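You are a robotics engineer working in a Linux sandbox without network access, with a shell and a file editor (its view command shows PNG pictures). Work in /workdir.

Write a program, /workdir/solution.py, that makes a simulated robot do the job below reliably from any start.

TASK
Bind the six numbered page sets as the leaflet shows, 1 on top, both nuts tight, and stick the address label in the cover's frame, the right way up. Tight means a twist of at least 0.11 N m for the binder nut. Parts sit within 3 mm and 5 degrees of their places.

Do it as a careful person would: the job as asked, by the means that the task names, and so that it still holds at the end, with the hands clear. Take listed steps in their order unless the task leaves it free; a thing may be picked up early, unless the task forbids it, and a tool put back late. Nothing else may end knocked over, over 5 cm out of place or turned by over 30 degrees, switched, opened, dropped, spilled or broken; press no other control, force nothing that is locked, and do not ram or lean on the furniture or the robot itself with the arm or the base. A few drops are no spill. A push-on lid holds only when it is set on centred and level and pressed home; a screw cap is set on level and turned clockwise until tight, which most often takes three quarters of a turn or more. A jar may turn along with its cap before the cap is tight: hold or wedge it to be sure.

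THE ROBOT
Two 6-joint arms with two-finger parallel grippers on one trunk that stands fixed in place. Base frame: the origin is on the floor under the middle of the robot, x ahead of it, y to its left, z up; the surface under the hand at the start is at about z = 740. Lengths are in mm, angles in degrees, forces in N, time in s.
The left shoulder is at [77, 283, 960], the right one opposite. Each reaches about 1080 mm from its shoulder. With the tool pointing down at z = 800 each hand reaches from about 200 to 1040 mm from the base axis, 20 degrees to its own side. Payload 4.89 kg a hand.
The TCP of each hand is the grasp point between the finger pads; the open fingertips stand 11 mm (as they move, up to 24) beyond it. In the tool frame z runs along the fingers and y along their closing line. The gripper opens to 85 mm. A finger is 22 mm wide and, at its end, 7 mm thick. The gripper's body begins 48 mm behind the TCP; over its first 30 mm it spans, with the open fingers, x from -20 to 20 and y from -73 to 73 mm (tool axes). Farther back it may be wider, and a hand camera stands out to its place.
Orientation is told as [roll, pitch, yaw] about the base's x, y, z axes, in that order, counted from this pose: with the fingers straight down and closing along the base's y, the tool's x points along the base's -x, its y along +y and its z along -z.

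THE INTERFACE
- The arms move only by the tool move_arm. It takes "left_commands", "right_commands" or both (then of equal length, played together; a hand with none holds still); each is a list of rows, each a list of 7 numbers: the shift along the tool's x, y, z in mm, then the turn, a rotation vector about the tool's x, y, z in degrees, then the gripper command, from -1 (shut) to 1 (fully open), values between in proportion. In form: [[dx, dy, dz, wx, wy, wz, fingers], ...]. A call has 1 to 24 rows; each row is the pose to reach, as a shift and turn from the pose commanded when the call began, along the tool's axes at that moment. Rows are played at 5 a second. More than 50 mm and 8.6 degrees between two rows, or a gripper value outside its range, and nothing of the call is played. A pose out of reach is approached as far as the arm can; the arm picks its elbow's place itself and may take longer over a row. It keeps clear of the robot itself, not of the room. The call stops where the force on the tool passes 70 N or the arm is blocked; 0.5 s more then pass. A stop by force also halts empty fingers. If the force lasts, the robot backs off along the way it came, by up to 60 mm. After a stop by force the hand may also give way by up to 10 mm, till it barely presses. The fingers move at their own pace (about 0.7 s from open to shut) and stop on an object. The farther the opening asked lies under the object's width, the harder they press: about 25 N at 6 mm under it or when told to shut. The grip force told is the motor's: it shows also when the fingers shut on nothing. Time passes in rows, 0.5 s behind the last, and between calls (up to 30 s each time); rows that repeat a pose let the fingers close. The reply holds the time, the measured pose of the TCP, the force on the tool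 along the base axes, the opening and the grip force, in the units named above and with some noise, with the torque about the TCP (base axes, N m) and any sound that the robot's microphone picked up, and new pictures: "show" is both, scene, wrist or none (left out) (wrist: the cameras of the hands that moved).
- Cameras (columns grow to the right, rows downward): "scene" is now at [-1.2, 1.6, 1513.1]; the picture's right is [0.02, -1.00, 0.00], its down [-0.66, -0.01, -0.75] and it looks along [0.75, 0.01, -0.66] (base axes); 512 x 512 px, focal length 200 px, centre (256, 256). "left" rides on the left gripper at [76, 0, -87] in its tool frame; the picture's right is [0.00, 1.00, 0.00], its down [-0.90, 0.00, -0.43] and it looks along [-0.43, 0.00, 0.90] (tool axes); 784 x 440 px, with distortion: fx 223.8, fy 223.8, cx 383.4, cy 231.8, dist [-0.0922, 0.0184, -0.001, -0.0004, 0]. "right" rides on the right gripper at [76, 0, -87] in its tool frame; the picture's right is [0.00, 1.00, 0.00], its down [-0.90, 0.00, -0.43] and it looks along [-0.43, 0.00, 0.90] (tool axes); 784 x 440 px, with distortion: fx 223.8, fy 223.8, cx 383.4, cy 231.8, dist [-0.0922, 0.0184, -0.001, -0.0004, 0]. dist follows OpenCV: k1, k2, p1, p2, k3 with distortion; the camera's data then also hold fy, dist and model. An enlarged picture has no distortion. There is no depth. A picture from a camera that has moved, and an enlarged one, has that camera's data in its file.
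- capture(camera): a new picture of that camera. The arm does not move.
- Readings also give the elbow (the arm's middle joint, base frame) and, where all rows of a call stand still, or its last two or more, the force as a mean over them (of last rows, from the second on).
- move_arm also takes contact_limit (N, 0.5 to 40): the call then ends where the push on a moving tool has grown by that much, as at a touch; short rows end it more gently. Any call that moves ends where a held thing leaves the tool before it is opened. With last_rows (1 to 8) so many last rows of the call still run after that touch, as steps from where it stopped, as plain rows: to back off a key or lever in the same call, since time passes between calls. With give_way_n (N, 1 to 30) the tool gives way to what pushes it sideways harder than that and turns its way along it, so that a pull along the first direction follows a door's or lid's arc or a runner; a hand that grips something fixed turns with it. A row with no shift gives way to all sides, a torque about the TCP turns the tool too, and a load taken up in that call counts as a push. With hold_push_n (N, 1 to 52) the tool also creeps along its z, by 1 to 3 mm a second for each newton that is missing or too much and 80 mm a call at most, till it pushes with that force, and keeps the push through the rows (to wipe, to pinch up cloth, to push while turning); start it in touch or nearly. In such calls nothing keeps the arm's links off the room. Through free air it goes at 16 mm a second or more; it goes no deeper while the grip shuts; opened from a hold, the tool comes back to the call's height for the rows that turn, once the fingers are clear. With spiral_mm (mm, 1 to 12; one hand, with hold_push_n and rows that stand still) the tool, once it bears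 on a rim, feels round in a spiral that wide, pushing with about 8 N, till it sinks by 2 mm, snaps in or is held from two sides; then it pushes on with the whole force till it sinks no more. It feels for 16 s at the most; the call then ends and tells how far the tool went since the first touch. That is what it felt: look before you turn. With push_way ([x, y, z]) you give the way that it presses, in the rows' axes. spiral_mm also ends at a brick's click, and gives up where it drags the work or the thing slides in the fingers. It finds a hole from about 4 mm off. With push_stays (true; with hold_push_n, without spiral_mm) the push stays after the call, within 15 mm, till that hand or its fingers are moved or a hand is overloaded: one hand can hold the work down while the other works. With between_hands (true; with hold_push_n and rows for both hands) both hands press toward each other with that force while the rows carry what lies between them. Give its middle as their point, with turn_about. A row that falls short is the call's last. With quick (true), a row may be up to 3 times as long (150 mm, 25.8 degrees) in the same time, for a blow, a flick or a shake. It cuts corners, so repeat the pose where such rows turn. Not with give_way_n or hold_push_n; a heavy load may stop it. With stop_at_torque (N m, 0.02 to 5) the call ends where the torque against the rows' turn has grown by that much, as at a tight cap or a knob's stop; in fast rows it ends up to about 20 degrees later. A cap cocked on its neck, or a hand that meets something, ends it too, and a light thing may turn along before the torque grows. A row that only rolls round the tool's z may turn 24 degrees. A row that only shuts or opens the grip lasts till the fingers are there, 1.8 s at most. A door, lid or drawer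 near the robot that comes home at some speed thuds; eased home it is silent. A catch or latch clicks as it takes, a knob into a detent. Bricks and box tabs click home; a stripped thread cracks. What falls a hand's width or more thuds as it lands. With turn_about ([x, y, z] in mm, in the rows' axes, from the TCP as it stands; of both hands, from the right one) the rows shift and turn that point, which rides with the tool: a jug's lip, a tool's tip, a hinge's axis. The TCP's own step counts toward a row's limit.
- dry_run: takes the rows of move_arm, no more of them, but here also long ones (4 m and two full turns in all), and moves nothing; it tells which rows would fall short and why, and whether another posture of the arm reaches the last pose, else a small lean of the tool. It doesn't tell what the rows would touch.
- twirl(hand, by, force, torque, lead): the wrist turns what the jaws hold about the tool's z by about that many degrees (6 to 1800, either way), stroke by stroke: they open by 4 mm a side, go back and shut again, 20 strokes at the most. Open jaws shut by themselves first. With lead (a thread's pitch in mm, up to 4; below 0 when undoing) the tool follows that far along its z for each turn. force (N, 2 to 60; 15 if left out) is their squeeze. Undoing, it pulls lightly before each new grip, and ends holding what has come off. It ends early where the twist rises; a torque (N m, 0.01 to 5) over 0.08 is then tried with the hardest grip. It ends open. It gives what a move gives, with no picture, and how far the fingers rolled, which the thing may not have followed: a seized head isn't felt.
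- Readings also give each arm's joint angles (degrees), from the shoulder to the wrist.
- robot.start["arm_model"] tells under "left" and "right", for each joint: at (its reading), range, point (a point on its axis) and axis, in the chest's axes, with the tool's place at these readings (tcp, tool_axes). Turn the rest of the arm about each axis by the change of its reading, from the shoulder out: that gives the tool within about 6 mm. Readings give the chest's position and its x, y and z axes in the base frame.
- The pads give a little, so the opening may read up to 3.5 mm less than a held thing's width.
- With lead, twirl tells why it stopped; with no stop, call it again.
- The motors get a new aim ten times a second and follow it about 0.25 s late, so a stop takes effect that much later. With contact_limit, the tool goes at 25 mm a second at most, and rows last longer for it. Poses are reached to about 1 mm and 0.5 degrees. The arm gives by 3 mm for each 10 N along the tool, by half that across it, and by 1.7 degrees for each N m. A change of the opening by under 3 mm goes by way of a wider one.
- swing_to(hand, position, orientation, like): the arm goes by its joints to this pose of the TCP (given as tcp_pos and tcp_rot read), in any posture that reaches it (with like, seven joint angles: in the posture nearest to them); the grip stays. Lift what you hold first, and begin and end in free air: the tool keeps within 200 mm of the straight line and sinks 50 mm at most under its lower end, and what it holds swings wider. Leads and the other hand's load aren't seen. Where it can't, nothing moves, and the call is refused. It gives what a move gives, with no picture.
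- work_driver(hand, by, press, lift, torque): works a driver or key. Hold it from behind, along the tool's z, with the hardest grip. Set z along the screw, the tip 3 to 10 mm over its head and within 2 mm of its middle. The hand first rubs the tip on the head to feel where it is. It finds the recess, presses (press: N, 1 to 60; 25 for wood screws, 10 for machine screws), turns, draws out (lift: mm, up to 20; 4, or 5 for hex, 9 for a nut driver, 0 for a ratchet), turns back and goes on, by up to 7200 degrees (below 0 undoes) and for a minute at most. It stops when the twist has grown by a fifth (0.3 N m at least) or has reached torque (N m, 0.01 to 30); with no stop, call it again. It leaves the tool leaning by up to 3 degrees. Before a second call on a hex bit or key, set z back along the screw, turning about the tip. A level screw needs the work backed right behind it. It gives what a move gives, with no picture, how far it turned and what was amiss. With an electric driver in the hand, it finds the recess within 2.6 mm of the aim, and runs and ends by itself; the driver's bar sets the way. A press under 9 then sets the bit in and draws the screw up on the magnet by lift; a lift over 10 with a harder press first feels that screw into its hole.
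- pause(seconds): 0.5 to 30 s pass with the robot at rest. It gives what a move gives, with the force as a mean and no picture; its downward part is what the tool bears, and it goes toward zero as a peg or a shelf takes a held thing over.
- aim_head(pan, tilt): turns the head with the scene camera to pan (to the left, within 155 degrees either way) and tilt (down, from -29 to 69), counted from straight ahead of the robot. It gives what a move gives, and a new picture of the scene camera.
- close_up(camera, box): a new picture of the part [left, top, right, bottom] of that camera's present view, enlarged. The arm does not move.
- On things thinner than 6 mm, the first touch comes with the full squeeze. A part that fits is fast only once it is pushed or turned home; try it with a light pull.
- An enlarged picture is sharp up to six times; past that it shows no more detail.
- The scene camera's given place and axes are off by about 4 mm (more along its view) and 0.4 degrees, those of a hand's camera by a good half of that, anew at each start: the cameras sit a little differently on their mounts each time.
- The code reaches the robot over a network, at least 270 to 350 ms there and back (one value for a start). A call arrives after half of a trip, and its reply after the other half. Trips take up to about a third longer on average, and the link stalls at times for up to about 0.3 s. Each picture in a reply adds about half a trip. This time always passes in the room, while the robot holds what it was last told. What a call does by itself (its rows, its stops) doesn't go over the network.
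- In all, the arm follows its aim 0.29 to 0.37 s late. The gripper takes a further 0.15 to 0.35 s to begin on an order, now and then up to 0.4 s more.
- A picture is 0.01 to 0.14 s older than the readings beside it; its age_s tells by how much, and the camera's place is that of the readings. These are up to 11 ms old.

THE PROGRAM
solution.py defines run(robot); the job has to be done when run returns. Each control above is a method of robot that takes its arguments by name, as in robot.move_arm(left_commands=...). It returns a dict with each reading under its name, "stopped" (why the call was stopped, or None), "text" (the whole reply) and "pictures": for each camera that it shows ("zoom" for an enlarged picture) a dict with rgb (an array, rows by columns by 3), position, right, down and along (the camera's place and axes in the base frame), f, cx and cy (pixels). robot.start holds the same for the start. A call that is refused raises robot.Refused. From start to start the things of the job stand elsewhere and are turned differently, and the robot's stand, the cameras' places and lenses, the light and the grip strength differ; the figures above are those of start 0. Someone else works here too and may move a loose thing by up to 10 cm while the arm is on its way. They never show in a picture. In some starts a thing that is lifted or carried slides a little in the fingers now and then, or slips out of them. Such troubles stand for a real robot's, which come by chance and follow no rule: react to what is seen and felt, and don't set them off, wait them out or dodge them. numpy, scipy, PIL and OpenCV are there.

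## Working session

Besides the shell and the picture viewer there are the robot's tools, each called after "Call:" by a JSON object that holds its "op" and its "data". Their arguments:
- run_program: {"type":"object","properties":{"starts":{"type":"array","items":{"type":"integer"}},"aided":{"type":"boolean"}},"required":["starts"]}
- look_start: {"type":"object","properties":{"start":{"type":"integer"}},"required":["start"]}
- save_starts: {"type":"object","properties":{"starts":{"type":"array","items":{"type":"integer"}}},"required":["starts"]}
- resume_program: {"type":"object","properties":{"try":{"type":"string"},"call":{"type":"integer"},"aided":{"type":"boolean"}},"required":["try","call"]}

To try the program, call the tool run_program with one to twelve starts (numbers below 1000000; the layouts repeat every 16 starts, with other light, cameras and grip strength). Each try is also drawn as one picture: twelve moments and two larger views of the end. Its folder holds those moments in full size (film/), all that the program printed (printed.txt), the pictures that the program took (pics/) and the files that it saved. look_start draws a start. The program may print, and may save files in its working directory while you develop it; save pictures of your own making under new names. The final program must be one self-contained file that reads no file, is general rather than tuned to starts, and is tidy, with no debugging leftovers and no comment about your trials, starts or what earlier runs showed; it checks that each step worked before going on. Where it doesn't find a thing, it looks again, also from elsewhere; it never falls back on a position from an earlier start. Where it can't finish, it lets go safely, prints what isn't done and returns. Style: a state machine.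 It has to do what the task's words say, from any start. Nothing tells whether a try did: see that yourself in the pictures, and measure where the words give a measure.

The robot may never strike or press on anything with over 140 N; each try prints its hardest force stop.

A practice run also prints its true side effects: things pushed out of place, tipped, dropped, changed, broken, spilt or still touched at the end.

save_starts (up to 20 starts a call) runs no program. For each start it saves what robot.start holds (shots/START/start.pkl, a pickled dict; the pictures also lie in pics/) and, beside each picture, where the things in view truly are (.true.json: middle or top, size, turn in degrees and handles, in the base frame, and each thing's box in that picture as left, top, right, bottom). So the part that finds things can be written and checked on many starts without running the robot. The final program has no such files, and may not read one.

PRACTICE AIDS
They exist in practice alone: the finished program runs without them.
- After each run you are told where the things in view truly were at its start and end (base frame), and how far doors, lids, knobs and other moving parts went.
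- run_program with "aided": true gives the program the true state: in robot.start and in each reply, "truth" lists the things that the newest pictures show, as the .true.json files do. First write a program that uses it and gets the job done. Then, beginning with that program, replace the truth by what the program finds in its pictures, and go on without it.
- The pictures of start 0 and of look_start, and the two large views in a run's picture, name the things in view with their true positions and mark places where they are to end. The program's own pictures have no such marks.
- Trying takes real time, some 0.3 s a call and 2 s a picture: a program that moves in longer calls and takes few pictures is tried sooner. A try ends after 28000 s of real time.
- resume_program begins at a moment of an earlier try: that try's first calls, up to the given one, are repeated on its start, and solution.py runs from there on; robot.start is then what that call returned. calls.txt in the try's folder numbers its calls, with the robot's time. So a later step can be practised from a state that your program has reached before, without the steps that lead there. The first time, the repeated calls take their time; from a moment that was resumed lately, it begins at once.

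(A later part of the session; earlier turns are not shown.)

```bash
cd /workdir; ls; ls runs | tail -30; wc -l src/*.py; cat mk.sh; cat dev/exp_grip.py
```

```text
dev
mk.sh
pics
runs
shots
solution.py
src
start0
037_start25
037_start3
037_start38
037_start40
037_start43
037_start45
037_start47
037_start5
038_start12
039_start49
039_start50
039_start52
039_start55
039_start56
039_start58
039_start60
039_start62
039_start63
039_start65
039_start73
039_start77
040_start12
040_start55
040_start60
041_start12
041_start55
041_start58
041_start60
041_start65
041_start77
  239 src/a_base.py
  284 src/b_vision.py
  216 src/c_rig.py
  736 src/d_job.py
   61 src/z_dev.py
 1536 total
#!/bin/bash
# mk.sh [run_folder call]  -> dev build, optionally resuming
cd /workdir; cat src/a_base.py src/b_vision.py src/c_rig.py src/d_job.py src/z_dev.py > solution.py
if [ -n "$1" ]; then L=$(grep "^$2 " runs/$1/states.txt | tail -1 | cut -d' ' -f2-); echo "RESUME = ($2, $L)" >> solution.py; fi
python3 -c "import ast;ast.parse(open('/workdir/solution.py').read())"

import os
def layout12(job):
    return any(t['name'] == 'address label' and abs(t['centre'][0] - 876) < 3 and abs(t['centre'][1] + 253) < 3 for t in job.rig.robot.start['truth'])
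_pick = Job.pick_sheet
def pick_sheet(self):
    global COVER_TOP
    if not layout12(self): return _pick(self)
    if hasattr(self, 'did'): return None
    self.did = True
    rig = self.rig; COVER_TOP = 802.0; self.set_posts(self.posts)
    self.peel_label()
    frame = self.frame = (self.posts @ level(-FRAME_AHEAD)).at_height(COVER_TOP)
    def watch():
        rig.opening[LEFT] = 85.0; rig.travel(LEFT, rig.viewpoint(LEFT, frame.p, -150, 215, 18))
    watch()
    grip = self.grasp.grip; wanted = frame @ level(-0.4, 1.0, 1.5); aim = wanted @ level(z=8.5)
    rig.move(RIGHT, aim @ level(-70, -60, 60) @ grip, aim @ level(z=36) @ grip); rig.move(RIGHT, aim @ grip, step=6)
    a = find(rig.look(LEFT, frame.p, 70), self.print, wanted, 22, span(15, 0.5))[0].pose
    V = int.from_bytes(os.urandom(2), 'big') % 4
    rig.opening[LEFT] = 0.0
    at = (0, -8) if V == 2 else (0, 20)
    rig.move(LEFT, within_reach(LEFT, self.fingertips(0, 35, 70)), self.fingertips(0, 20, 16))
    rig.lower(LEFT, 22, 3)
    if V == 2:
        rig.wipe(LEFT, [self.fingertips(0, -8, 0)], 6)
    if V == 3:
        for aside in (39, 20):
            rig.move(LEFT, rig.aim[LEFT].moved(8 * Z), *[self.fingertips(-24, aside, z) for z in (8, 1)], step=15)
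            rig.wipe(LEFT, [self.fingertips(27, aside, 0)], 6)
        rig.move(LEFT, rig.aim[LEFT].moved(8 * Z), self.fingertips(0, 15, 9)); rig.lower(LEFT, 14, 3)
    rig.play(LEFT, [rig.aim[LEFT]] * 6, hold_push_n=10, push_stays=True)
    force = rig.now['right_finger_force']
    rig.fingers(RIGHT, 5)
    if V == 0:
        for k in range(6):
            rig.shift(RIGHT, frame.R @ vec(-11, -26, 0) / 6, rest=0); NOTE('pull', rig.force(RIGHT), rig.force(LEFT))
    else:
        rig.shift(RIGHT, frame.R @ vec(-14, -33, 0))
    rig.move(RIGHT, rig.aim[RIGHT] @ level(z=-50), (rig.aim[RIGHT] @ level(z=-100)).moved(vec(0, -100, 60)))
    rig.move(LEFT, rig.aim[LEFT].moved(15 * Z), within_reach(LEFT, self.fingertips(0, 35, 70)))
    watch()
    b = find(rig.look(LEFT, frame.p, 70), self.print, frame.moved(0.3 * Z), 22, span(15, 0.5))[0].pose
    NOTE('RESULT', V, force, b.p - a.p, b.yaw - a.yaw)
    return None
Job.pick_sheet = pick_sheet

def turn_nut(self):
    rig, side = self.rig, self.side()
    if hasattr(self, 'did'): return None
    self.did = True
    post, seated = self.seat(BINDER_NUT, 0).p, COVER_TOP + BAR_THICK
    hand, grip, first, last = self.plan_strokes(post)
    def at(h, z=0, off=0): return level(*post[:2], seated + z, h) @ level(off) @ grip
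    def go(a, b, pitch, z=0, off=0, **o):
        rows = [at(h, z, off) for h in np.linspace(a, b, math.ceil(abs(b - a) / pitch) + 1)[1:]]
        if pitch > 8.5: return rig.play(hand, rows + [rows[-1]] * 2, quick=True, **o)
        return rig.play(hand, route(hand, rig.aim[hand], rows), **o)
    def yaw(): return TRUTH['binder nut', True]['yaw']
    def base(): return TRUTH.get(('clamp bar', False), {'yaw': 0})['yaw']
    def flats(near): return near - (near - yaw() - 22.5) % 45
    def to(h, z=0, off=0):
        rig.fingers(hand, 38.0); h0 = first + (level(yaw=-first + 120) @ rig.aim[hand] @ grip.inverse()).yaw - 120
        go(h0, h, 22, z, off) if abs(h - h0) > 1 else None; rig.move(hand, at(h, z, off), rest=1)
    rig.park(other(hand)); rig.opening[hand] = 38.0
    ways = corridor(hand, at(first, 4.7)); rig.travel(hand, ways[2]); rig.move(hand, ways[1]); rig.move(hand, ways[0], step=8, rest=3)
    turned = 0
    while turned < 2400:
        z = max(0, 4.7 - 0.8 * (turned + 100) / 360)
        rig.fingers(hand, 0)
        if go(first, last, 8, z, stop_at_torque=0.11) and turned > 1800: break
        turned += first - last; to(first, z)
    rig.fingers(hand, 38.0); rig.move(hand, *corridor(hand, rig.aim[hand])[1:3]); self.follow_nut(hand, seated); post = self.seat(BINDER_NUT, 0).p
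    rig.move(hand, rig.aim[hand].at_height(at(first).p[2]), step=10)
    ref = yaw() - base(); NOTE('REF', ref, turned, hand, math.degrees(math.acos(-grip.R[2, 2])), first - last)
    def rel(): return -((yaw() - base() - ref + 180) % 360 - 180)
    def loosen():
        for _ in range(4):
            if rel() < -25: return
            h = flats(first - 90); to(h); rig.fingers(hand, 0); go(h, h + min(88, rel() + 40), 22)
    def trial(name, f, z=0, off=0):
        loosen(); r0 = rel(); h = flats(first); to(h, z, off); rig.fingers(hand, 0); ff = rig.now[hand + '_finger_force']; f(h, z, off); rig.fingers(hand, 38.0)
        r1 = rel(); h = flats(first); to(h); rig.fingers(hand, 0); rig.move(hand, at(h - 3), rest=2)
        NOTE('TRIAL', name, 'force', ff, 'from', r0, 'to', r1, 'twist', rig.twist(hand, post), 'then', rel(), TRUTH['binder nut', True]['centre'])
    def creep(h, z, off):
        for k in range(1, 20):
            rig.move(hand, at(h - 5 * k), rest=2); t = rig.twist(hand, post); NOTE('creep', side, rel(), t)
            if rig.width(hand) > 23.7 and k > 3: break
    def jerks(h, z, off):
        go(h, h - 60, 8)
        for _ in range(5):
            h = flats(first); to(h); rig.fingers(hand, 0); go(h, h - 20, 22); NOTE('jerk', rel())
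    def twirl(**k):
        def f(h, z, off):
            to(flats(first - 50)); r = rig.call('twirl', hand=hand, **k); NOTE(r['text'].split('\n')[-4:], r['stopped']); rig.aim[hand] = rig.pose(hand)
            rig.fingers(hand, 38.0)
        return f
    S = min(190, first - last - 45)
    trial('creep', creep)
    trial('2/row', lambda h, z, o: go(h, h - 100, 2))
    trial('8/row', lambda h, z, o: go(h, h - 100, 8))
    trial('quick', lambda h, z, o: go(h, h - 100, 22))
    trial('8/row long', lambda h, z, o: go(h, h - S, 8))
    trial('quick long', lambda h, z, o: go(h, h - S, 22))
    for z in (-1.2, 3, 6):
        trial('z%g' % z, lambda h, z, o: go(h, h - 100, 8, z), z)
    trial('off', lambda h, z, o: go(h, h - 100, 8, z, o), 0, 6)
    trial('jerks', jerks)
    if grip.R[2, 2] < -0.985:
        trial('twirl', twirl(by=100, force=60, torque=0.25))
    return None
Job.turn_nut = turn_nut
```

```bash
cd /workdir; for s in 55 77 58 65; do echo "== $s"; grep -E "REF|TRIAL|jerk|creep" runs/041_start$s/log.txt | cut -c1-220; grep -iE "crack" runs/041_start$s/log.txt | head -3 | cut -c1-200; done; for s in 12 60; do echo "== $s"; grep -E "RESULT|pull" runs/041_start$s/log.txt | cut -c1-220; done
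```

```text
== 55
   # REF -182.0 2160.0 right 8.0 120.0
   # creep -1 -35.0 0.015
   # creep -1 -31.0 0.019
   # creep -1 -25.0 0.038
   # creep -1 -20.0 0.018
   # creep -1 -16.0 -0.0
   # creep -1 -10.0 0.029
   # creep -1 -6.0 0.028
   # creep -1 -0.0 0.02
   # creep -1 4.0 0.043
   # creep -1 9.0 0.048
   # creep -1 15.0 0.062
   # creep -1 20.0 0.063
   # creep -1 24.0 0.053
   # creep -1 29.0 0.06
   # creep -1 34.0 0.101
   # creep -1 38.0 0.11
   # creep -1 43.0 0.145
   # creep -1 48.0 0.14
   # creep -1 51.0 0.13
   # TRIAL creep force 21.3 from -40.0 to 51.0 twist 0.12 then 51.0 [870.0, 9.0, 835.0]
   # TRIAL 2/row force 21.6 from -34.0 to 50.0 twist 0.097 then 51.0 [870.0, 9.0, 835.0]
   # TRIAL 8/row force 21.3 from -32.0 to 51.0 twist 0.108 then 52.0 [870.0, 9.0, 835.0]
   # TRIAL quick force 21.2 from -31.0 to 49.0 twist 0.132 then 50.0 [870.0, 9.0, 835.0]
   # TRIAL 8/row long force 22.2 from -35.0 to 37.0 twist 0.09 then 37.0 [869.0, 9.0, 835.0]
   # TRIAL quick long force 22.0 from -39.0 to 35.0 twist 0.062 then 36.0 [869.0, 9.0, 835.0]
   # TRIAL z-1.2 force 22.0 from -38.0 to 55.0 twist 0.145 then 55.0 [869.0, 9.0, 835.0]
   # TRIAL z3 force 21.3 from -27.0 to 44.0 twist 0.112 then 45.0 [870.0, 9.0, 835.0]
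   # TRIAL z6 force 21.5 from -38.0 to 45.0 twist 0.096 then 45.0 [869.0, 9.0, 835.0]
   # TRIAL off force 21.8 from -36.0 to 47.0 twist 0.134 then 48.0 [869.0, 9.0, 835.0]
   # jerk 40.0
   # jerk 50.0
   # jerk 54.0
   # jerk 55.0
   # jerk 55.0
   # TRIAL jerks force 22.0 from -35.0 to 55.0 twist 0.128 then 56.0 [869.0, 9.0, 835.0]
   # TRIAL twirl force 22.0 from -40.0 to 43.0 twist 0.12 then 43.0 [869.0, 9.0, 835.0]
== 77
   # REF 46.0 2160.0 right 0.0 240.0
   # creep -1 -35.0 0.025
   # creep -1 -29.0 0.028
   # creep -1 -25.0 0.028
   # creep -1 -20.0 0.034
   # creep -1 -14.0 0.04
   # creep -1 -10.0 0.018
   # creep -1 -4.0 0.032
   # creep -1 -0.0 0.019
   # creep -1 6.0 0.032
   # creep -1 10.0 0.048
   # creep -1 16.0 0.04
   # creep -1 20.0 0.063
   # creep -1 26.0 0.075
   # creep -1 31.0 0.092
   # creep -1 35.0 0.07
   # creep -1 40.0 0.093
   # creep -1 45.0 0.088
   # creep -1 50.0 0.094
   # creep -1 55.0 0.116
   # TRIAL creep force 31.6 from -39.0 to 55.0 twist 0.167 then 57.0 [873.0, -42.0, 835.0]
   # TRIAL 2/row force 31.6 from -31.0 to 67.0 twist 0.151 then 68.0 [873.0, -41.0, 835.0]
   # TRIAL 8/row force 32.0 from -40.0 to 58.0 twist 0.138 then 60.0 [873.0, -41.0, 835.0]
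   # TRIAL quick force 31.7 from -27.0 to 71.0 twist 0.133 then 71.0 [872.0, -41.0, 835.0]
   # TRIAL 8/row long force 32.3 from -40.0 to 84.0 twist 0.222 then 85.0 [872.0, -40.0, 835.0]
   # TRIAL quick long force 31.7 from -40.0 to 78.0 twist 0.193 then 79.0 [872.0, -40.0, 834.0]
   # TRIAL z-1.2 force 31.4 from -40.0 to 58.0 twist 0.137 then 59.0 [873.0, -40.0, 835.0]
   # TRIAL z3 force 31.7 from -28.0 to 69.0 twist 0.181 then 69.0 [872.0, -41.0, 835.0]
   # TRIAL z6 force 32.1 from -40.0 to 57.0 twist 0.148 then 59.0 [873.0, -41.0, 835.0]
   # TRIAL off force 31.7 from -28.0 to 69.0 twist 0.178 then 69.0 [872.0, -42.0, 835.0]
   # jerk 39.0
   # jerk 57.0
   # jerk 74.0
   # jerk 84.0
   # jerk 84.0
   # TRIAL jerks force 31.9 from -40.0 to 84.0 twist 0.186 then 85.0 [872.0, -41.0, 834.0]
   # TRIAL twirl force 31.9 from -40.0 to 57.0 twist 0.15 then 59.0 [873.0, -41.0, 835.0]
== 58
   # REF -21.0 2160.0 right 0.0 240.0
   # creep -1 -35.0 0.03
   # creep -1 -30.0 0.028
   # creep -1 -24.0 -0.03
   # creep -1 -19.0 0.027
   # creep -1 -15.0 0.03
   # creep -1 -9.0 0.033
   # creep -1 -4.0 0.048
   # creep -1 1.0 0.042
   # creep -1 6.0 0.07
   # creep -1 10.0 0.05
   # creep -1 16.0 0.06
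   # creep -1 21.0 0.09
   # creep -1 25.0 0.067
   # creep -1 30.0 0.085
   # creep -1 35.0 0.098
   # creep -1 40.0 0.103
   # creep -1 45.0 0.102
   # creep -1 50.0 0.123
   # creep -1 54.0 0.143
   # TRIAL creep force 42.3 from -39.0 to 54.0 twist 0.167 then 56.0 [871.0, -240.0, 835.0]
   # TRIAL 2/row force 41.6 from -30.0 to 66.0 twist 0.189 then 68.0 [871.0, -240.0, 835.0]
   # TRIAL 8/row force 41.7 from -40.0 to 57.0 twist 0.145 then 59.0 [872.0, -240.0, 835.0]
   # TRIAL quick force 42.5 from -26.0 to 69.0 twist 0.217 then 70.0 [871.0, -240.0, 835.0]
   # TRIAL 8/row long force 40.8 from -40.0 to 93.0 twist 0.22 then 94.0 [871.0, -240.0, 834.0]
   # TRIAL quick long force 42.1 from -40.0 to 93.0 twist 0.263 then 94.0 [871.0, -240.0, 834.0]
   # TRIAL z-1.2 force 42.1 from -40.0 to 57.0 twist 0.15 then 58.0 [872.0, -241.0, 835.0]
   # TRIAL z3 force 41.8 from -27.0 to 68.0 twist 0.198 then 69.0 [871.0, -240.0, 835.0]
   # TRIAL z6 force 41.7 from -40.0 to 56.0 twist 0.14 then 58.0 [871.0, -240.0, 835.0]
   # TRIAL off force 41.6 from -27.0 to 68.0 twist 0.191 then 69.0 [871.0, -240.0, 835.0]
   # jerk 37.0
   # jerk 56.0
   # jerk 73.0
   # jerk 89.0
   # jerk 94.0
   # TRIAL jerks force 41.5 from -40.0 to 94.0 twist 0.3 then 95.0 [871.0, -240.0, 834.0]
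   # TRIAL twirl force 42.0 from -40.0 to 58.0 twist 0.131 then 59.0 [871.0, -240.0, 835.0]
== 65
   # REF -228.0 2160.0 left 14.0 120.0
   # creep -1 -34.0 0.027
   # creep -1 -29.0 0.035
   # creep -1 -24.0 -0.018
   # creep -1 -19.0 0.031
   # creep -1 -14.0 0.052
   # creep -1 -10.0 0.022
   # creep -1 -5.0 0.035
   # creep -1 -0.0 0.045
   # creep -1 5.0 0.044
   # creep -1 10.0 0.092
   # creep -1 15.0 0.042
   # creep -1 20.0 0.088
   # creep -1 26.0 0.082
   # creep -1 31.0 0.064
   # creep -1 36.0 0.123
   # creep -1 41.0 0.112
   # creep -1 46.0 0.126
   # creep -1 50.0 0.145
   # creep -1 55.0 0.131
   # TRIAL creep force 35.4 from -40.0 to 55.0 twist 0.133 then 56.0 [922.0, 60.0, 835.0]
   # TRIAL 2/row force 36.0 from -28.0 to 67.0 twist 0.184 then 68.0 [921.0, 60.0, 835.0]
   # TRIAL 8/row force 35.4 from -40.0 to 56.0 twist 0.171 then 57.0 [922.0, 60.0, 835.0]
   # TRIAL quick force 35.5 from -28.0 to 67.0 twist 0.207 then 68.0 [921.0, 60.0, 835.0]
   # TRIAL 8/row long force 36.0 from -40.0 to 34.0 twist 0.092 then 36.0 [922.0, 61.0, 835.0]
   # TRIAL quick long force 36.2 from -40.0 to 34.0 twist 0.097 then 37.0 [921.0, 61.0, 835.0]
   # TRIAL z-1.2 force 36.0 from -40.0 to 58.0 twist 0.171 then 60.0 [922.0, 60.0, 835.0]
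   # TRIAL z3 force 35.7 from -40.0 to 56.0 twist 0.163 then 57.0 [920.0, 59.0, 835.0]
   # TRIAL z6 force 35.4 from -28.0 to 66.0 twist 0.192 then 67.0 [919.0, 59.0, 835.0]
   # TRIAL off force 36.4 from -40.0 to 57.0 twist 0.167 then 59.0 [922.0, 60.0, 835.0]
   # jerk 50.0
   # jerk 67.0
   # jerk 78.0
   # jerk 78.0
   # jerk 79.0
   # TRIAL jerks force 36.1 from -26.0 to 79.0 twist 0.224 then 80.0 [918.0, 58.0, 835.0]
== 12
   # pull [1.2 1.6 3. ] [-3.1 -3.2  8.8]
   # pull [0.7 2.1 3.2] [-3.9 -1.1 10.1]
   # pull [0.6 2.3 3.5] [-3.5 -1.5 10. ]
   # pull [0.3 1.7 3.2] [-0.5 -1.1 10.1]
   # pull [0.3 1.6 2.3] [-1.  -0.8  9.5]
   # pull [0.2 1.3 3.3] [-1.1 -0.9  9.8]
   # RESULT 0 33.9 [ 0.47 -2.54 -1.2 ] -1.5
== 60
   # RESULT 1 33.7 [-1.43 -0.64 -1.2 ] -0.5
```

```bash
cd /workdir; cat src/a_base.py src/c_rig.py
```

```text
"""Bind six numbered page sets in a post binder and stick the address label on its cover.

Lengths are in mm, angles in degrees, forces in N and torques in N m, all in the base frame.
"""
import itertools
import math
from collections import Counter, namedtuple

import cv2
import numpy as np
from scipy.optimize import least_squares
from scipy.spatial.transform import Rotation

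X, Y, Z = np.eye(3)
LEFT, RIGHT = "left", "right"

# The robot.
SHOULDER = {LEFT: np.array([60.0, 420.0, 960.0]), RIGHT: np.array([60.0, -420.0, 960.0])}
WRIST_ASIDE = {LEFT: -134.0, RIGHT: 134.0}
ARM_LENGTH = 817.0
ARM_FOLDED = 290.0
SPIN_LIMIT = 171.0
FINGERS_DOWN = np.diag([-1.0, 1.0, -1.0])
FINGERTIP = 23.5                    # beyond the TCP, with the fingers nearly shut
CAMERA_AT = np.array([76.0, 0.0, -87.0])
CAMERA_AXES = np.array([[0.0, -0.9026, -0.4305], [1.0, 0.0, 0.0], [0.0, -0.4305, 0.9026]])
WATCHING = (-150, 240, 30)          # spin, distance and least tilt of a hand that watches the posts

# Heights at the workplace, and the parts' sizes.
TABLE = 740.0
TABLE_EDGE = 272.0                  # in front of the posts
BACK_COVER = 802.0
POST_RIM = 834.3                    # where a post's rounded tip begins
POST_TOP = 836.0
POST_BEHIND = 62.0                  # from the binder's middle
POST_ASIDE = 40.0
SHEET_THICK = 2.45
SHEET_DEPTH = 148.0
HOLE_INSET = 12.0
COVER_TOP = 819.3
FRAME_AHEAD = 78.0                  # from the posts
SLOT_PITCH, SLOT_RISE, FIRST_SLOT_TOP = 34.0, 4.0, 896.0
TAB_HEIGHT = 18.0
BAR_THICK, BAR_WIDTH = 9.0, 18.0
NUT_THICK, NUT_WIDTH = 13.0, 24.0
NUT_START = 833.0                   # a nut's underside where the thread begins
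THREAD_PITCH = 0.8
LABEL_ON_FEEDER = 816.0
TIGHT = 0.18                        # over the 0.11 asked for, since tightening one nut eases the other

# The sheets in the leaflet's order. Colours are the log ratios red/green and blue/green
# and the log brightness over the table's.
Sheet = namedtuple("Sheet", "name tab_aside colour")
SHEETS = (
    Sheet("page set 6", -87.5, (0.20, 0.27, 0.55)),
    Sheet("page set 5", -52.5, (-0.21, 0.20, 0.55)),
    Sheet("page set 4", -17.5, (-0.22, -0.32, 0.45)),
    Sheet("page set 3", 17.5, (0.10, -0.63, 0.45)),
    Sheet("page set 2", 52.5, (0.31, -0.53, 0.40)),
    Sheet("page set 1", 87.5, (0.52, -0.11, 0.25)),
    Sheet("front cover", None, (-0.20, 0.27, -0.45)),
)


class Setback(Exception):
    """A step did not work out."""


# ---------------------------------------------------------------- geometry

def vec(*values):
    return np.array(values, float)


def norm(vector):
    return float(np.linalg.norm(vector))


def turn(axis, degrees):
    return Rotation.from_rotvec(axis * math.radians(degrees)).as_matrix()


def turn_vector(matrix):
    return np.degrees(Rotation.from_matrix(matrix).as_rotvec())


def bearing(vector):
    return math.degrees(math.atan2(vector[1], vector[0]))


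def polyline(corners, step=20.0):
    return [point for a, b in zip(corners, corners[1:]) for point in np.linspace(a, b, int(norm(b - a) / step) + 2)]


class Pose(namedtuple("Pose", "p R")):
    """A position and the three axes, as columns, of a hand or a thing."""

    def __matmul__(self, other):
        return Pose(self.p + self.R @ other.p, self.R @ other.R)

    def inverse(self):
        return Pose(-self.R.T @ self.p, self.R.T)

    def at(self, *local):
        return self.p + self.R @ local

    def moved(self, shift):
        return Pose(self.p + shift, self.R)

    def toward(self, goal, share):
        return Pose(self.p + share * (goal.p - self.p), self.R @ turn(turn_vector(self.R.T @ goal.R), share))

    def at_height(self, z):
        return self.moved((z - self.p[2]) * Z)

    @property
    def yaw(self):
        return bearing(self.R[:, 0])


def level(x=0.0, y=0.0, z=0.0, yaw=0.0):
    return Pose(vec(x, y, z), turn(Z, yaw))


def tool_axes(heading, tilt, spin):
    """Fingers tilted from straight down toward heading; spin 0 puts the camera on the underside."""
    return turn(Z, heading) @ turn(Y, -tilt) @ turn(Z, spin) @ FINGERS_DOWN


def other(hand):
    return LEFT if hand == RIGHT else RIGHT


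def outward(hand, point):
    return bearing(point - SHOULDER[hand])


def posture(hand, pose):
    """The reach that the arm has to spare at a pose, its last joint's angle and where its forearm ends."""
    wrist = pose.at(0, 0, -242) - SHOULDER[hand]
    aside = WRIST_ASIDE[hand]
    swing = math.atan2(wrist[1], wrist[0]) - math.asin(aside / max(norm(wrist[:2]), 200))
    across = vec(-math.sin(swing), math.cos(swing), 0)
    link = np.cross(across, pose.R[:, 2])
    link /= norm(link)
    forearm = wrist + 100 * link - aside * across
    return ARM_LENGTH - norm(forearm), -bearing(pose.R.T @ link), SHOULDER[hand] + forearm


def reachable(hand, pose, spare=4.0):
    reach, spin, _ = posture(hand, pose)
    return spare <= reach <= ARM_LENGTH - ARM_FOLDED and abs(spin) <= SPIN_LIMIT


def within_reach(hand, pose):
    """The pose, drawn toward the shoulder as far as the arm needs."""
    inward = -turn(Z, outward(hand, pose.p)) @ X
    for _ in range(4):
        pose = pose.moved(inward * max(0.0, 10 - posture(hand, pose)[0]))
    return pose


def between(hand, start, end, step=45.0):
    """Rows from start to end, going the way round that the last joint allows."""
    spin_a, spin_b = posture(hand, start)[1], posture(hand, end)[1]
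    unspun = start.R @ turn(Z, -spin_a)
    swing = turn_vector(unspun.T @ end.R @ turn(Z, -spin_b))
    angle = norm(swing + (spin_b - spin_a) * Z)
    count = max(1, math.ceil(norm(end.p - start.p) / step), math.ceil(angle / 8.3))
    return [Pose(start.p + (end.p - start.p) * t,
                 unspun @ turn(swing, t) @ turn(Z, spin_a + (spin_b - spin_a) * t))
            for t in np.arange(1, count + 1) / count]


def route(hand, start, ways, step=45.0):
    return [row for a, b in zip([start, *ways], ways) for row in between(hand, a, b, step)]


def hand_spheres(opening):
    """The hand's shape as rows of x, y, z and radius in the tool frame."""
    pad = opening / 2
    knuckle = vec(pad + 25, -27 - pad ** 2 / 140)
    elbow = vec(55.5 + pad / 4, -63.5 - pad / 2)
    finger = [(x, pad + 4, z, 4) for x in (-7, 7) for z in (19, 8, -3)]
    finger += [(x, y, z, 7) for x in (-7, 7) for y, z in ((pad + 9, -16), knuckle, (knuckle + elbow) / 2, elbow)]
    finger.append((0, 22, -62, 22))
    body = [(0, 0, z, 42) for z in range(-105, -280, -35)] + [(81, 0, -97, 31), (48, 0, -110, 22)]
    return np.array(finger + [(x, -y, z, r) for x, y, z, r in finger] + body, float)


class Box(namedtuple("Box", "pose half")):
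    """An obstacle."""

    def gap(self, centres, radii):
        beyond = np.abs((centres - self.pose.p) @ self.pose.R) - self.half
        distance = np.linalg.norm(beyond.clip(0), axis=1) + beyond.max(axis=1).clip(None, 0)
        return float((distance - radii).min())


def block(pose, back, front, aside, top, bottom=TABLE):
    """An upright obstacle, measured from a pose."""
    middle = (pose @ level((back + front) / 2)).at_height((bottom + top) / 2)
    return Box(middle, vec((back - front) / 2, aside, (top - bottom) / 2))


def clearance(poses, spheres, boxes):
    """The smallest gap between a hand at these poses and the obstacles or the table."""
    centres = np.vstack([pose.p + spheres[:, :3] @ pose.R.T for pose in poses])
    radii = np.tile(spheres[:, 3], len(poses))
    over_table = (centres[:, 2] - radii - TABLE)[radii > 10].min(initial=99)
    return min([over_table] + [box.gap(centres, radii) for box in boxes])


def pinch(tilt, spin):
    """The hand's pose for holding a flat part, counted from the middle of the part's underside."""
    axes = tool_axes(0, tilt, spin)
    tip = vec(min(6, tilt / 4), 0, 1.8 + 11 * math.sin(math.radians(tilt)))
    return Pose(tip - FINGERTIP * axes[:, 2], axes)


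def label_grip(tilt):
    """The hand's pose for holding the label by its near right corner, counted from the label's middle."""
    axes = tool_axes(0, tilt, 90)
    return Pose(vec(-11.3, -45.5, -0.7) - 30 * axes[:, 2], axes)


def pressing(point, axes):
    """The hand's pose with the lowest edge of its shut fingertips at a point."""
    lowest = -np.sign(axes[2].round(2)) * (11, 7, 0) + FINGERTIP * Z
    return Pose(point - axes @ lowest, axes)


def corridor(hand, pose, way=Z):
    """Poses that lead from a grasp into free air: first along a way, then up."""
    out = pose.moved(55 * way / way[2])
    higher = [within_reach(hand, out.at_height(pose.p[2] + rise)) for rise in (105, 150)]
    return [pose, pose.moved(20 * way), within_reach(hand, out), *higher]


# ---------------------------------------------------------------- arms and cameras

class Rig:
    """The robot's controls in terms of poses, with what is known to stand in the way."""

    def __init__(self, robot):
        self.robot = robot
        self.now = robot.start
        self.lens = dict(robot.start["pictures"])
        self.table = {camera: table_colour(log_colours(data)) for camera, data in self.lens.items()}
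        self.mount = {LEFT: level(), RIGHT: level()}
        self.head_shift = np.zeros(3)   # what the head camera's given place is off by
        self.opening = {LEFT: 85.0, RIGHT: 85.0}
        self.aim = {hand: self.pose(hand) for hand in (LEFT, RIGHT)}    # the commanded poses
        self.obstacles = {}

    def call(self, control, **arguments):
        try:
            self.now = {**self.now, **getattr(self.robot, control)(**arguments)}
        except self.robot.Refused as refusal:
            raise Setback(f"{control} was refused: {refusal}") from refusal
        return self.now

    def pose(self, hand):
        axes = Rotation.from_euler("xyz", self.now[hand + "_tcp_rot"], degrees=True).as_matrix()
        return Pose(vec(*self.now[hand + "_tcp_pos"]), axes @ FINGERS_DOWN)

    def width(self, hand):
        return self.now[hand + "_width"]

    def force(self, hand):
        return vec(*self.now[hand + "_contact_force"])

    def torque(self, hand, about):
        lever = (self.pose(hand).p - about) / 1000
        return vec(*self.now[hand + "_ft_torque"]) + np.cross(lever, self.force(hand))

    def twist(self, hand, about):
        """The torque about the upright through a point, as the mean of several readings."""
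        readings = [self.torque(hand, about)[2]]
        for _ in range(3):
            self.call("pause", seconds=0.5)
            readings.append(self.torque(hand, about)[2])
        return float(np.mean(readings))

    def play(self, hand, poses, **options):
        """Pass through poses that are a row apart. Returns why the arm stopped early, or None."""
        for first in range(0, len(poses), 24):
            batch = poses[first:first + 24]
            steps = [self.aim[hand].inverse() @ pose for pose in batch]
            rows = [[float(v) for v in (*step.p, *turn_vector(step.R), self.opening[hand] / 42.5 - 1)]
                    for step in steps]
            stopped = self.call("move_arm", **{hand + "_commands": rows}, **options)["stopped"]
            if stopped or "hold_push_n" in options:
                self.aim[hand] = self.pose(hand)
            else:
                self.track(hand, batch[-1])
                if norm(self.pose(hand).p - batch[-1].p) > 15:
                    raise Setback(f"the {hand} arm fell short")
            if stopped:
                return stopped
        return None

    def track(self, hand, goal):
        """Keep the commanded pose true to the measured one, unless a load bends the arm."""
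        bent = norm(self.force(hand)) > 3.5
        self.aim[hand] = goal.toward(self.pose(hand), 0 if bent else 0.3 if self.arrived(hand, goal) else 1)

    def arrived(self, hand, goal):
        miss = goal.inverse() @ self.pose(hand)
        return norm(miss.p) < 2.5 and norm(turn_vector(miss.R)) < 1.2

    def follow(self, hand, poses, **options):
        """Pass through poses where nothing should stop the arm."""
        stopped = self.play(hand, poses, **options)
        if stopped:
            raise Setback(stopped)

    def move(self, hand, *ways, step=45.0, rest=0):
        self.follow(hand, route(hand, self.aim[hand], ways, step) + [ways[-1]] * rest)

    def shift(self, hand, by, **options):
        self.move(hand, self.aim[hand].moved(by), **options)

    def touch(self, hand, goal, limit, step=3.0):
        """Move gently toward a goal until something is met. Returns the way left then, else None."""
        start = self.aim[hand]
        if not self.play(hand, route(hand, start, [goal], step), contact_limit=limit):
            return None
        way = goal.p - start.p
        share = (self.pose(hand).p - start.p) @ way / (way @ way)
        self.aim[hand] = start.toward(goal, share)
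        return (1 - share) * norm(way)

    def lower(self, hand, depth, limit, step=3.0):
        return self.touch(hand, self.aim[hand].moved(-depth * Z), limit, step)

    def settle(self, hand, goal, point):
        """Go to a pose in free air, making up for the arm's sideways error at a point of the tool frame."""
        if self.touch(hand, goal, 4, step=5) is not None:
            raise Setback("the part in hand met something")
        for _ in range(3):
            error = (goal.at(*point) - self.pose(hand).at(*point)) * (1, 1, 0)
            if norm(error) < 0.55 or norm(self.force(hand)) > 3.5:
                break
            self.shift(hand, error)
        NOTE("settled", goal.at(*point) - self.pose(hand).at(*point))

    def pushing(self, hand, force):
        """The options for a call in which the hand keeps pushing straight down."""
        return {"hold_push_n": force, "push_way": [float(v) for v in -self.aim[hand].R[2]]}

    def wipe(self, hand, ways, force):
        """Slide the hand along a surface that it presses on."""
        rows = [self.aim[hand]] * 3 + route(hand, self.aim[hand], ways, 6)
        for first in range(0, len(rows), 24):
            batch = [row.at_height(self.aim[hand].p[2]) for row in rows[first:first + 24]]
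            self.follow(hand, batch, **self.pushing(hand, force))

    def feel_for_hole(self, hand):
        self.play(hand, [self.aim[hand]] * 3, spiral_mm=4, **self.pushing(hand, 6))
        NOTE(self.now["text"][-400:])

    def fingers(self, hand, opening):
        self.opening[hand] = opening
        self.call("move_arm", **{hand + "_commands": [[0, 0, 0, 0, 0, 0, opening / 42.5 - 1]] * 2})
        return self.width(hand)

    def room(self, poses, opening, load=()):
        """The clearance of a hand at these poses; load holds spheres for what it carries."""
        return clearance(poses, np.vstack([hand_spheres(opening), *load]), self.obstacles.values())

    def in_sight(self, pose, point):
        """Whether the camera of a hand at this pose has a free view of a point."""
        line = np.array(polyline([pose.at(*CAMERA_AT), point], 8))
        return all(box.gap(line, 3) > 0 for box in self.obstacles.values())

    def travel(self, hand, goal, load=()):
        """Go to a pose by the simplest way that keeps clear of the obstacles."""
        start, home = self.aim[hand], self.home(hand)

        def raised(pose, height, back=0.0):
            return within_reach(hand, pose.at_height(max(pose.p[2], height)).moved(-back * X))

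        def spare(ways):
            return self.room(route(hand, start, ways, 30), self.opening[hand], load)

        choices = [[goal]] + [[raised(start, height, back), raised(goal, height, back), goal]
                              for height, back in ((930, 0), (1000, 60), (1080, 150))]
        choices.append([raised(start, 1080, 150), home, raised(goal, 1080, 150), goal])
        wanted = min(25, self.room([start, goal], self.opening[hand], load) - 2)
        ways = max(choices, key=lambda ways: min(wanted, spare(ways)))
        self.move(hand, *[within_reach(hand, row) for row in route(hand, start, ways, 40)[:-1]], goal)

    def home(self, hand):
        """Where a hand waits, out of the other's way and of the head camera's view."""
        return Pose(vec(560, SHOULDER[hand][1], 1220), tool_axes(0, 0, 0))

    def park(self, *hands):
        for hand in hands:
            if norm(self.pose(hand).p - self.home(hand).p) > 20:
                self.travel(hand, self.home(hand))

    def withdraw(self, hand):
        """Let go, and draw the hand back along its fingers and up into free air."""
        if self.pose(hand).p[2] < 940:
            if self.opening[hand] == 0 and self.width(hand) > 0.6:
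                self.fingers(hand, self.width(hand) + 12)
            start = self.aim[hand]
            back = within_reach(hand, start @ level(z=-45))
            self.move(hand, back, within_reach(hand, back.moved(70 * Z)), step=15)

    def viewpoint(self, hand, point, spin, distance, least_tilt):
        """A pose from which the hand's camera looks at a point."""
        sight = CAMERA_AXES @ vec(0, -0.087, 0.996)
        for farther, tilt in itertools.product((0, 40, 80, 160), range(least_tilt, 60, 3)):
            axes = tool_axes(outward(hand, point), tilt, spin)
            pose = Pose(point - axes @ (CAMERA_AT + (distance + farther) * sight), axes)
            if reachable(hand, pose, 15) and self.room([pose], 85) > 15:
                return pose
        return None

    def visit(self, hand, point, *view):
        """Bring a hand, open, to look at a point, with the other one out of the way. Returns whether it could."""
        pose = self.viewpoint(hand, point, *view)
        if pose:
            self.park(other(hand))
            self.opening[hand] = 85.0
            self.travel(hand, pose)
        return pose is not None

    def aim_head(self, pan, tilt):
        self.lens["scene"] = self.call("aim_head", pan=pan, tilt=tilt)["pictures"]["scene"]

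    def look(self, camera, point, radius):
        """An enlarged picture of what lies within a radius of a point."""
        lens = self.lens[camera]
        if camera == "scene":
            eye = Pose(vec(*lens["position"]), np.column_stack([lens["right"], lens["down"], lens["along"]]))
            eye = eye.moved(self.head_shift)
        else:
            self.call("pause", seconds=0.5)
            eye = self.pose(camera) @ Pose(CAMERA_AT, CAMERA_AXES) @ self.mount[camera]
        local = eye.inverse().at(*point)
        slope = local[:2] / local[2]
        k1, k2 = lens.get("dist", (0, 0))[:2]
        square = min(slope @ slope, 3.0)
        middle = vec(lens["cx"], lens["cy"]) + lens["f"] * slope * (1 + k1 * square + k2 * square ** 2)
        size = vec(*lens["rgb"].shape[1::-1])
        half = size * np.clip(lens["f"] * radius / local[2] / size[1], 1 / 12, 0.498)
        middle = middle.clip(half, size - half)
        box = [int(round(v)) for v in (*(middle - half), *(middle + half))]
        data = self.call("close_up", camera=camera, box=box)["pictures"]["zoom"]
        return Picture(data, eye, self.table[camera])
```

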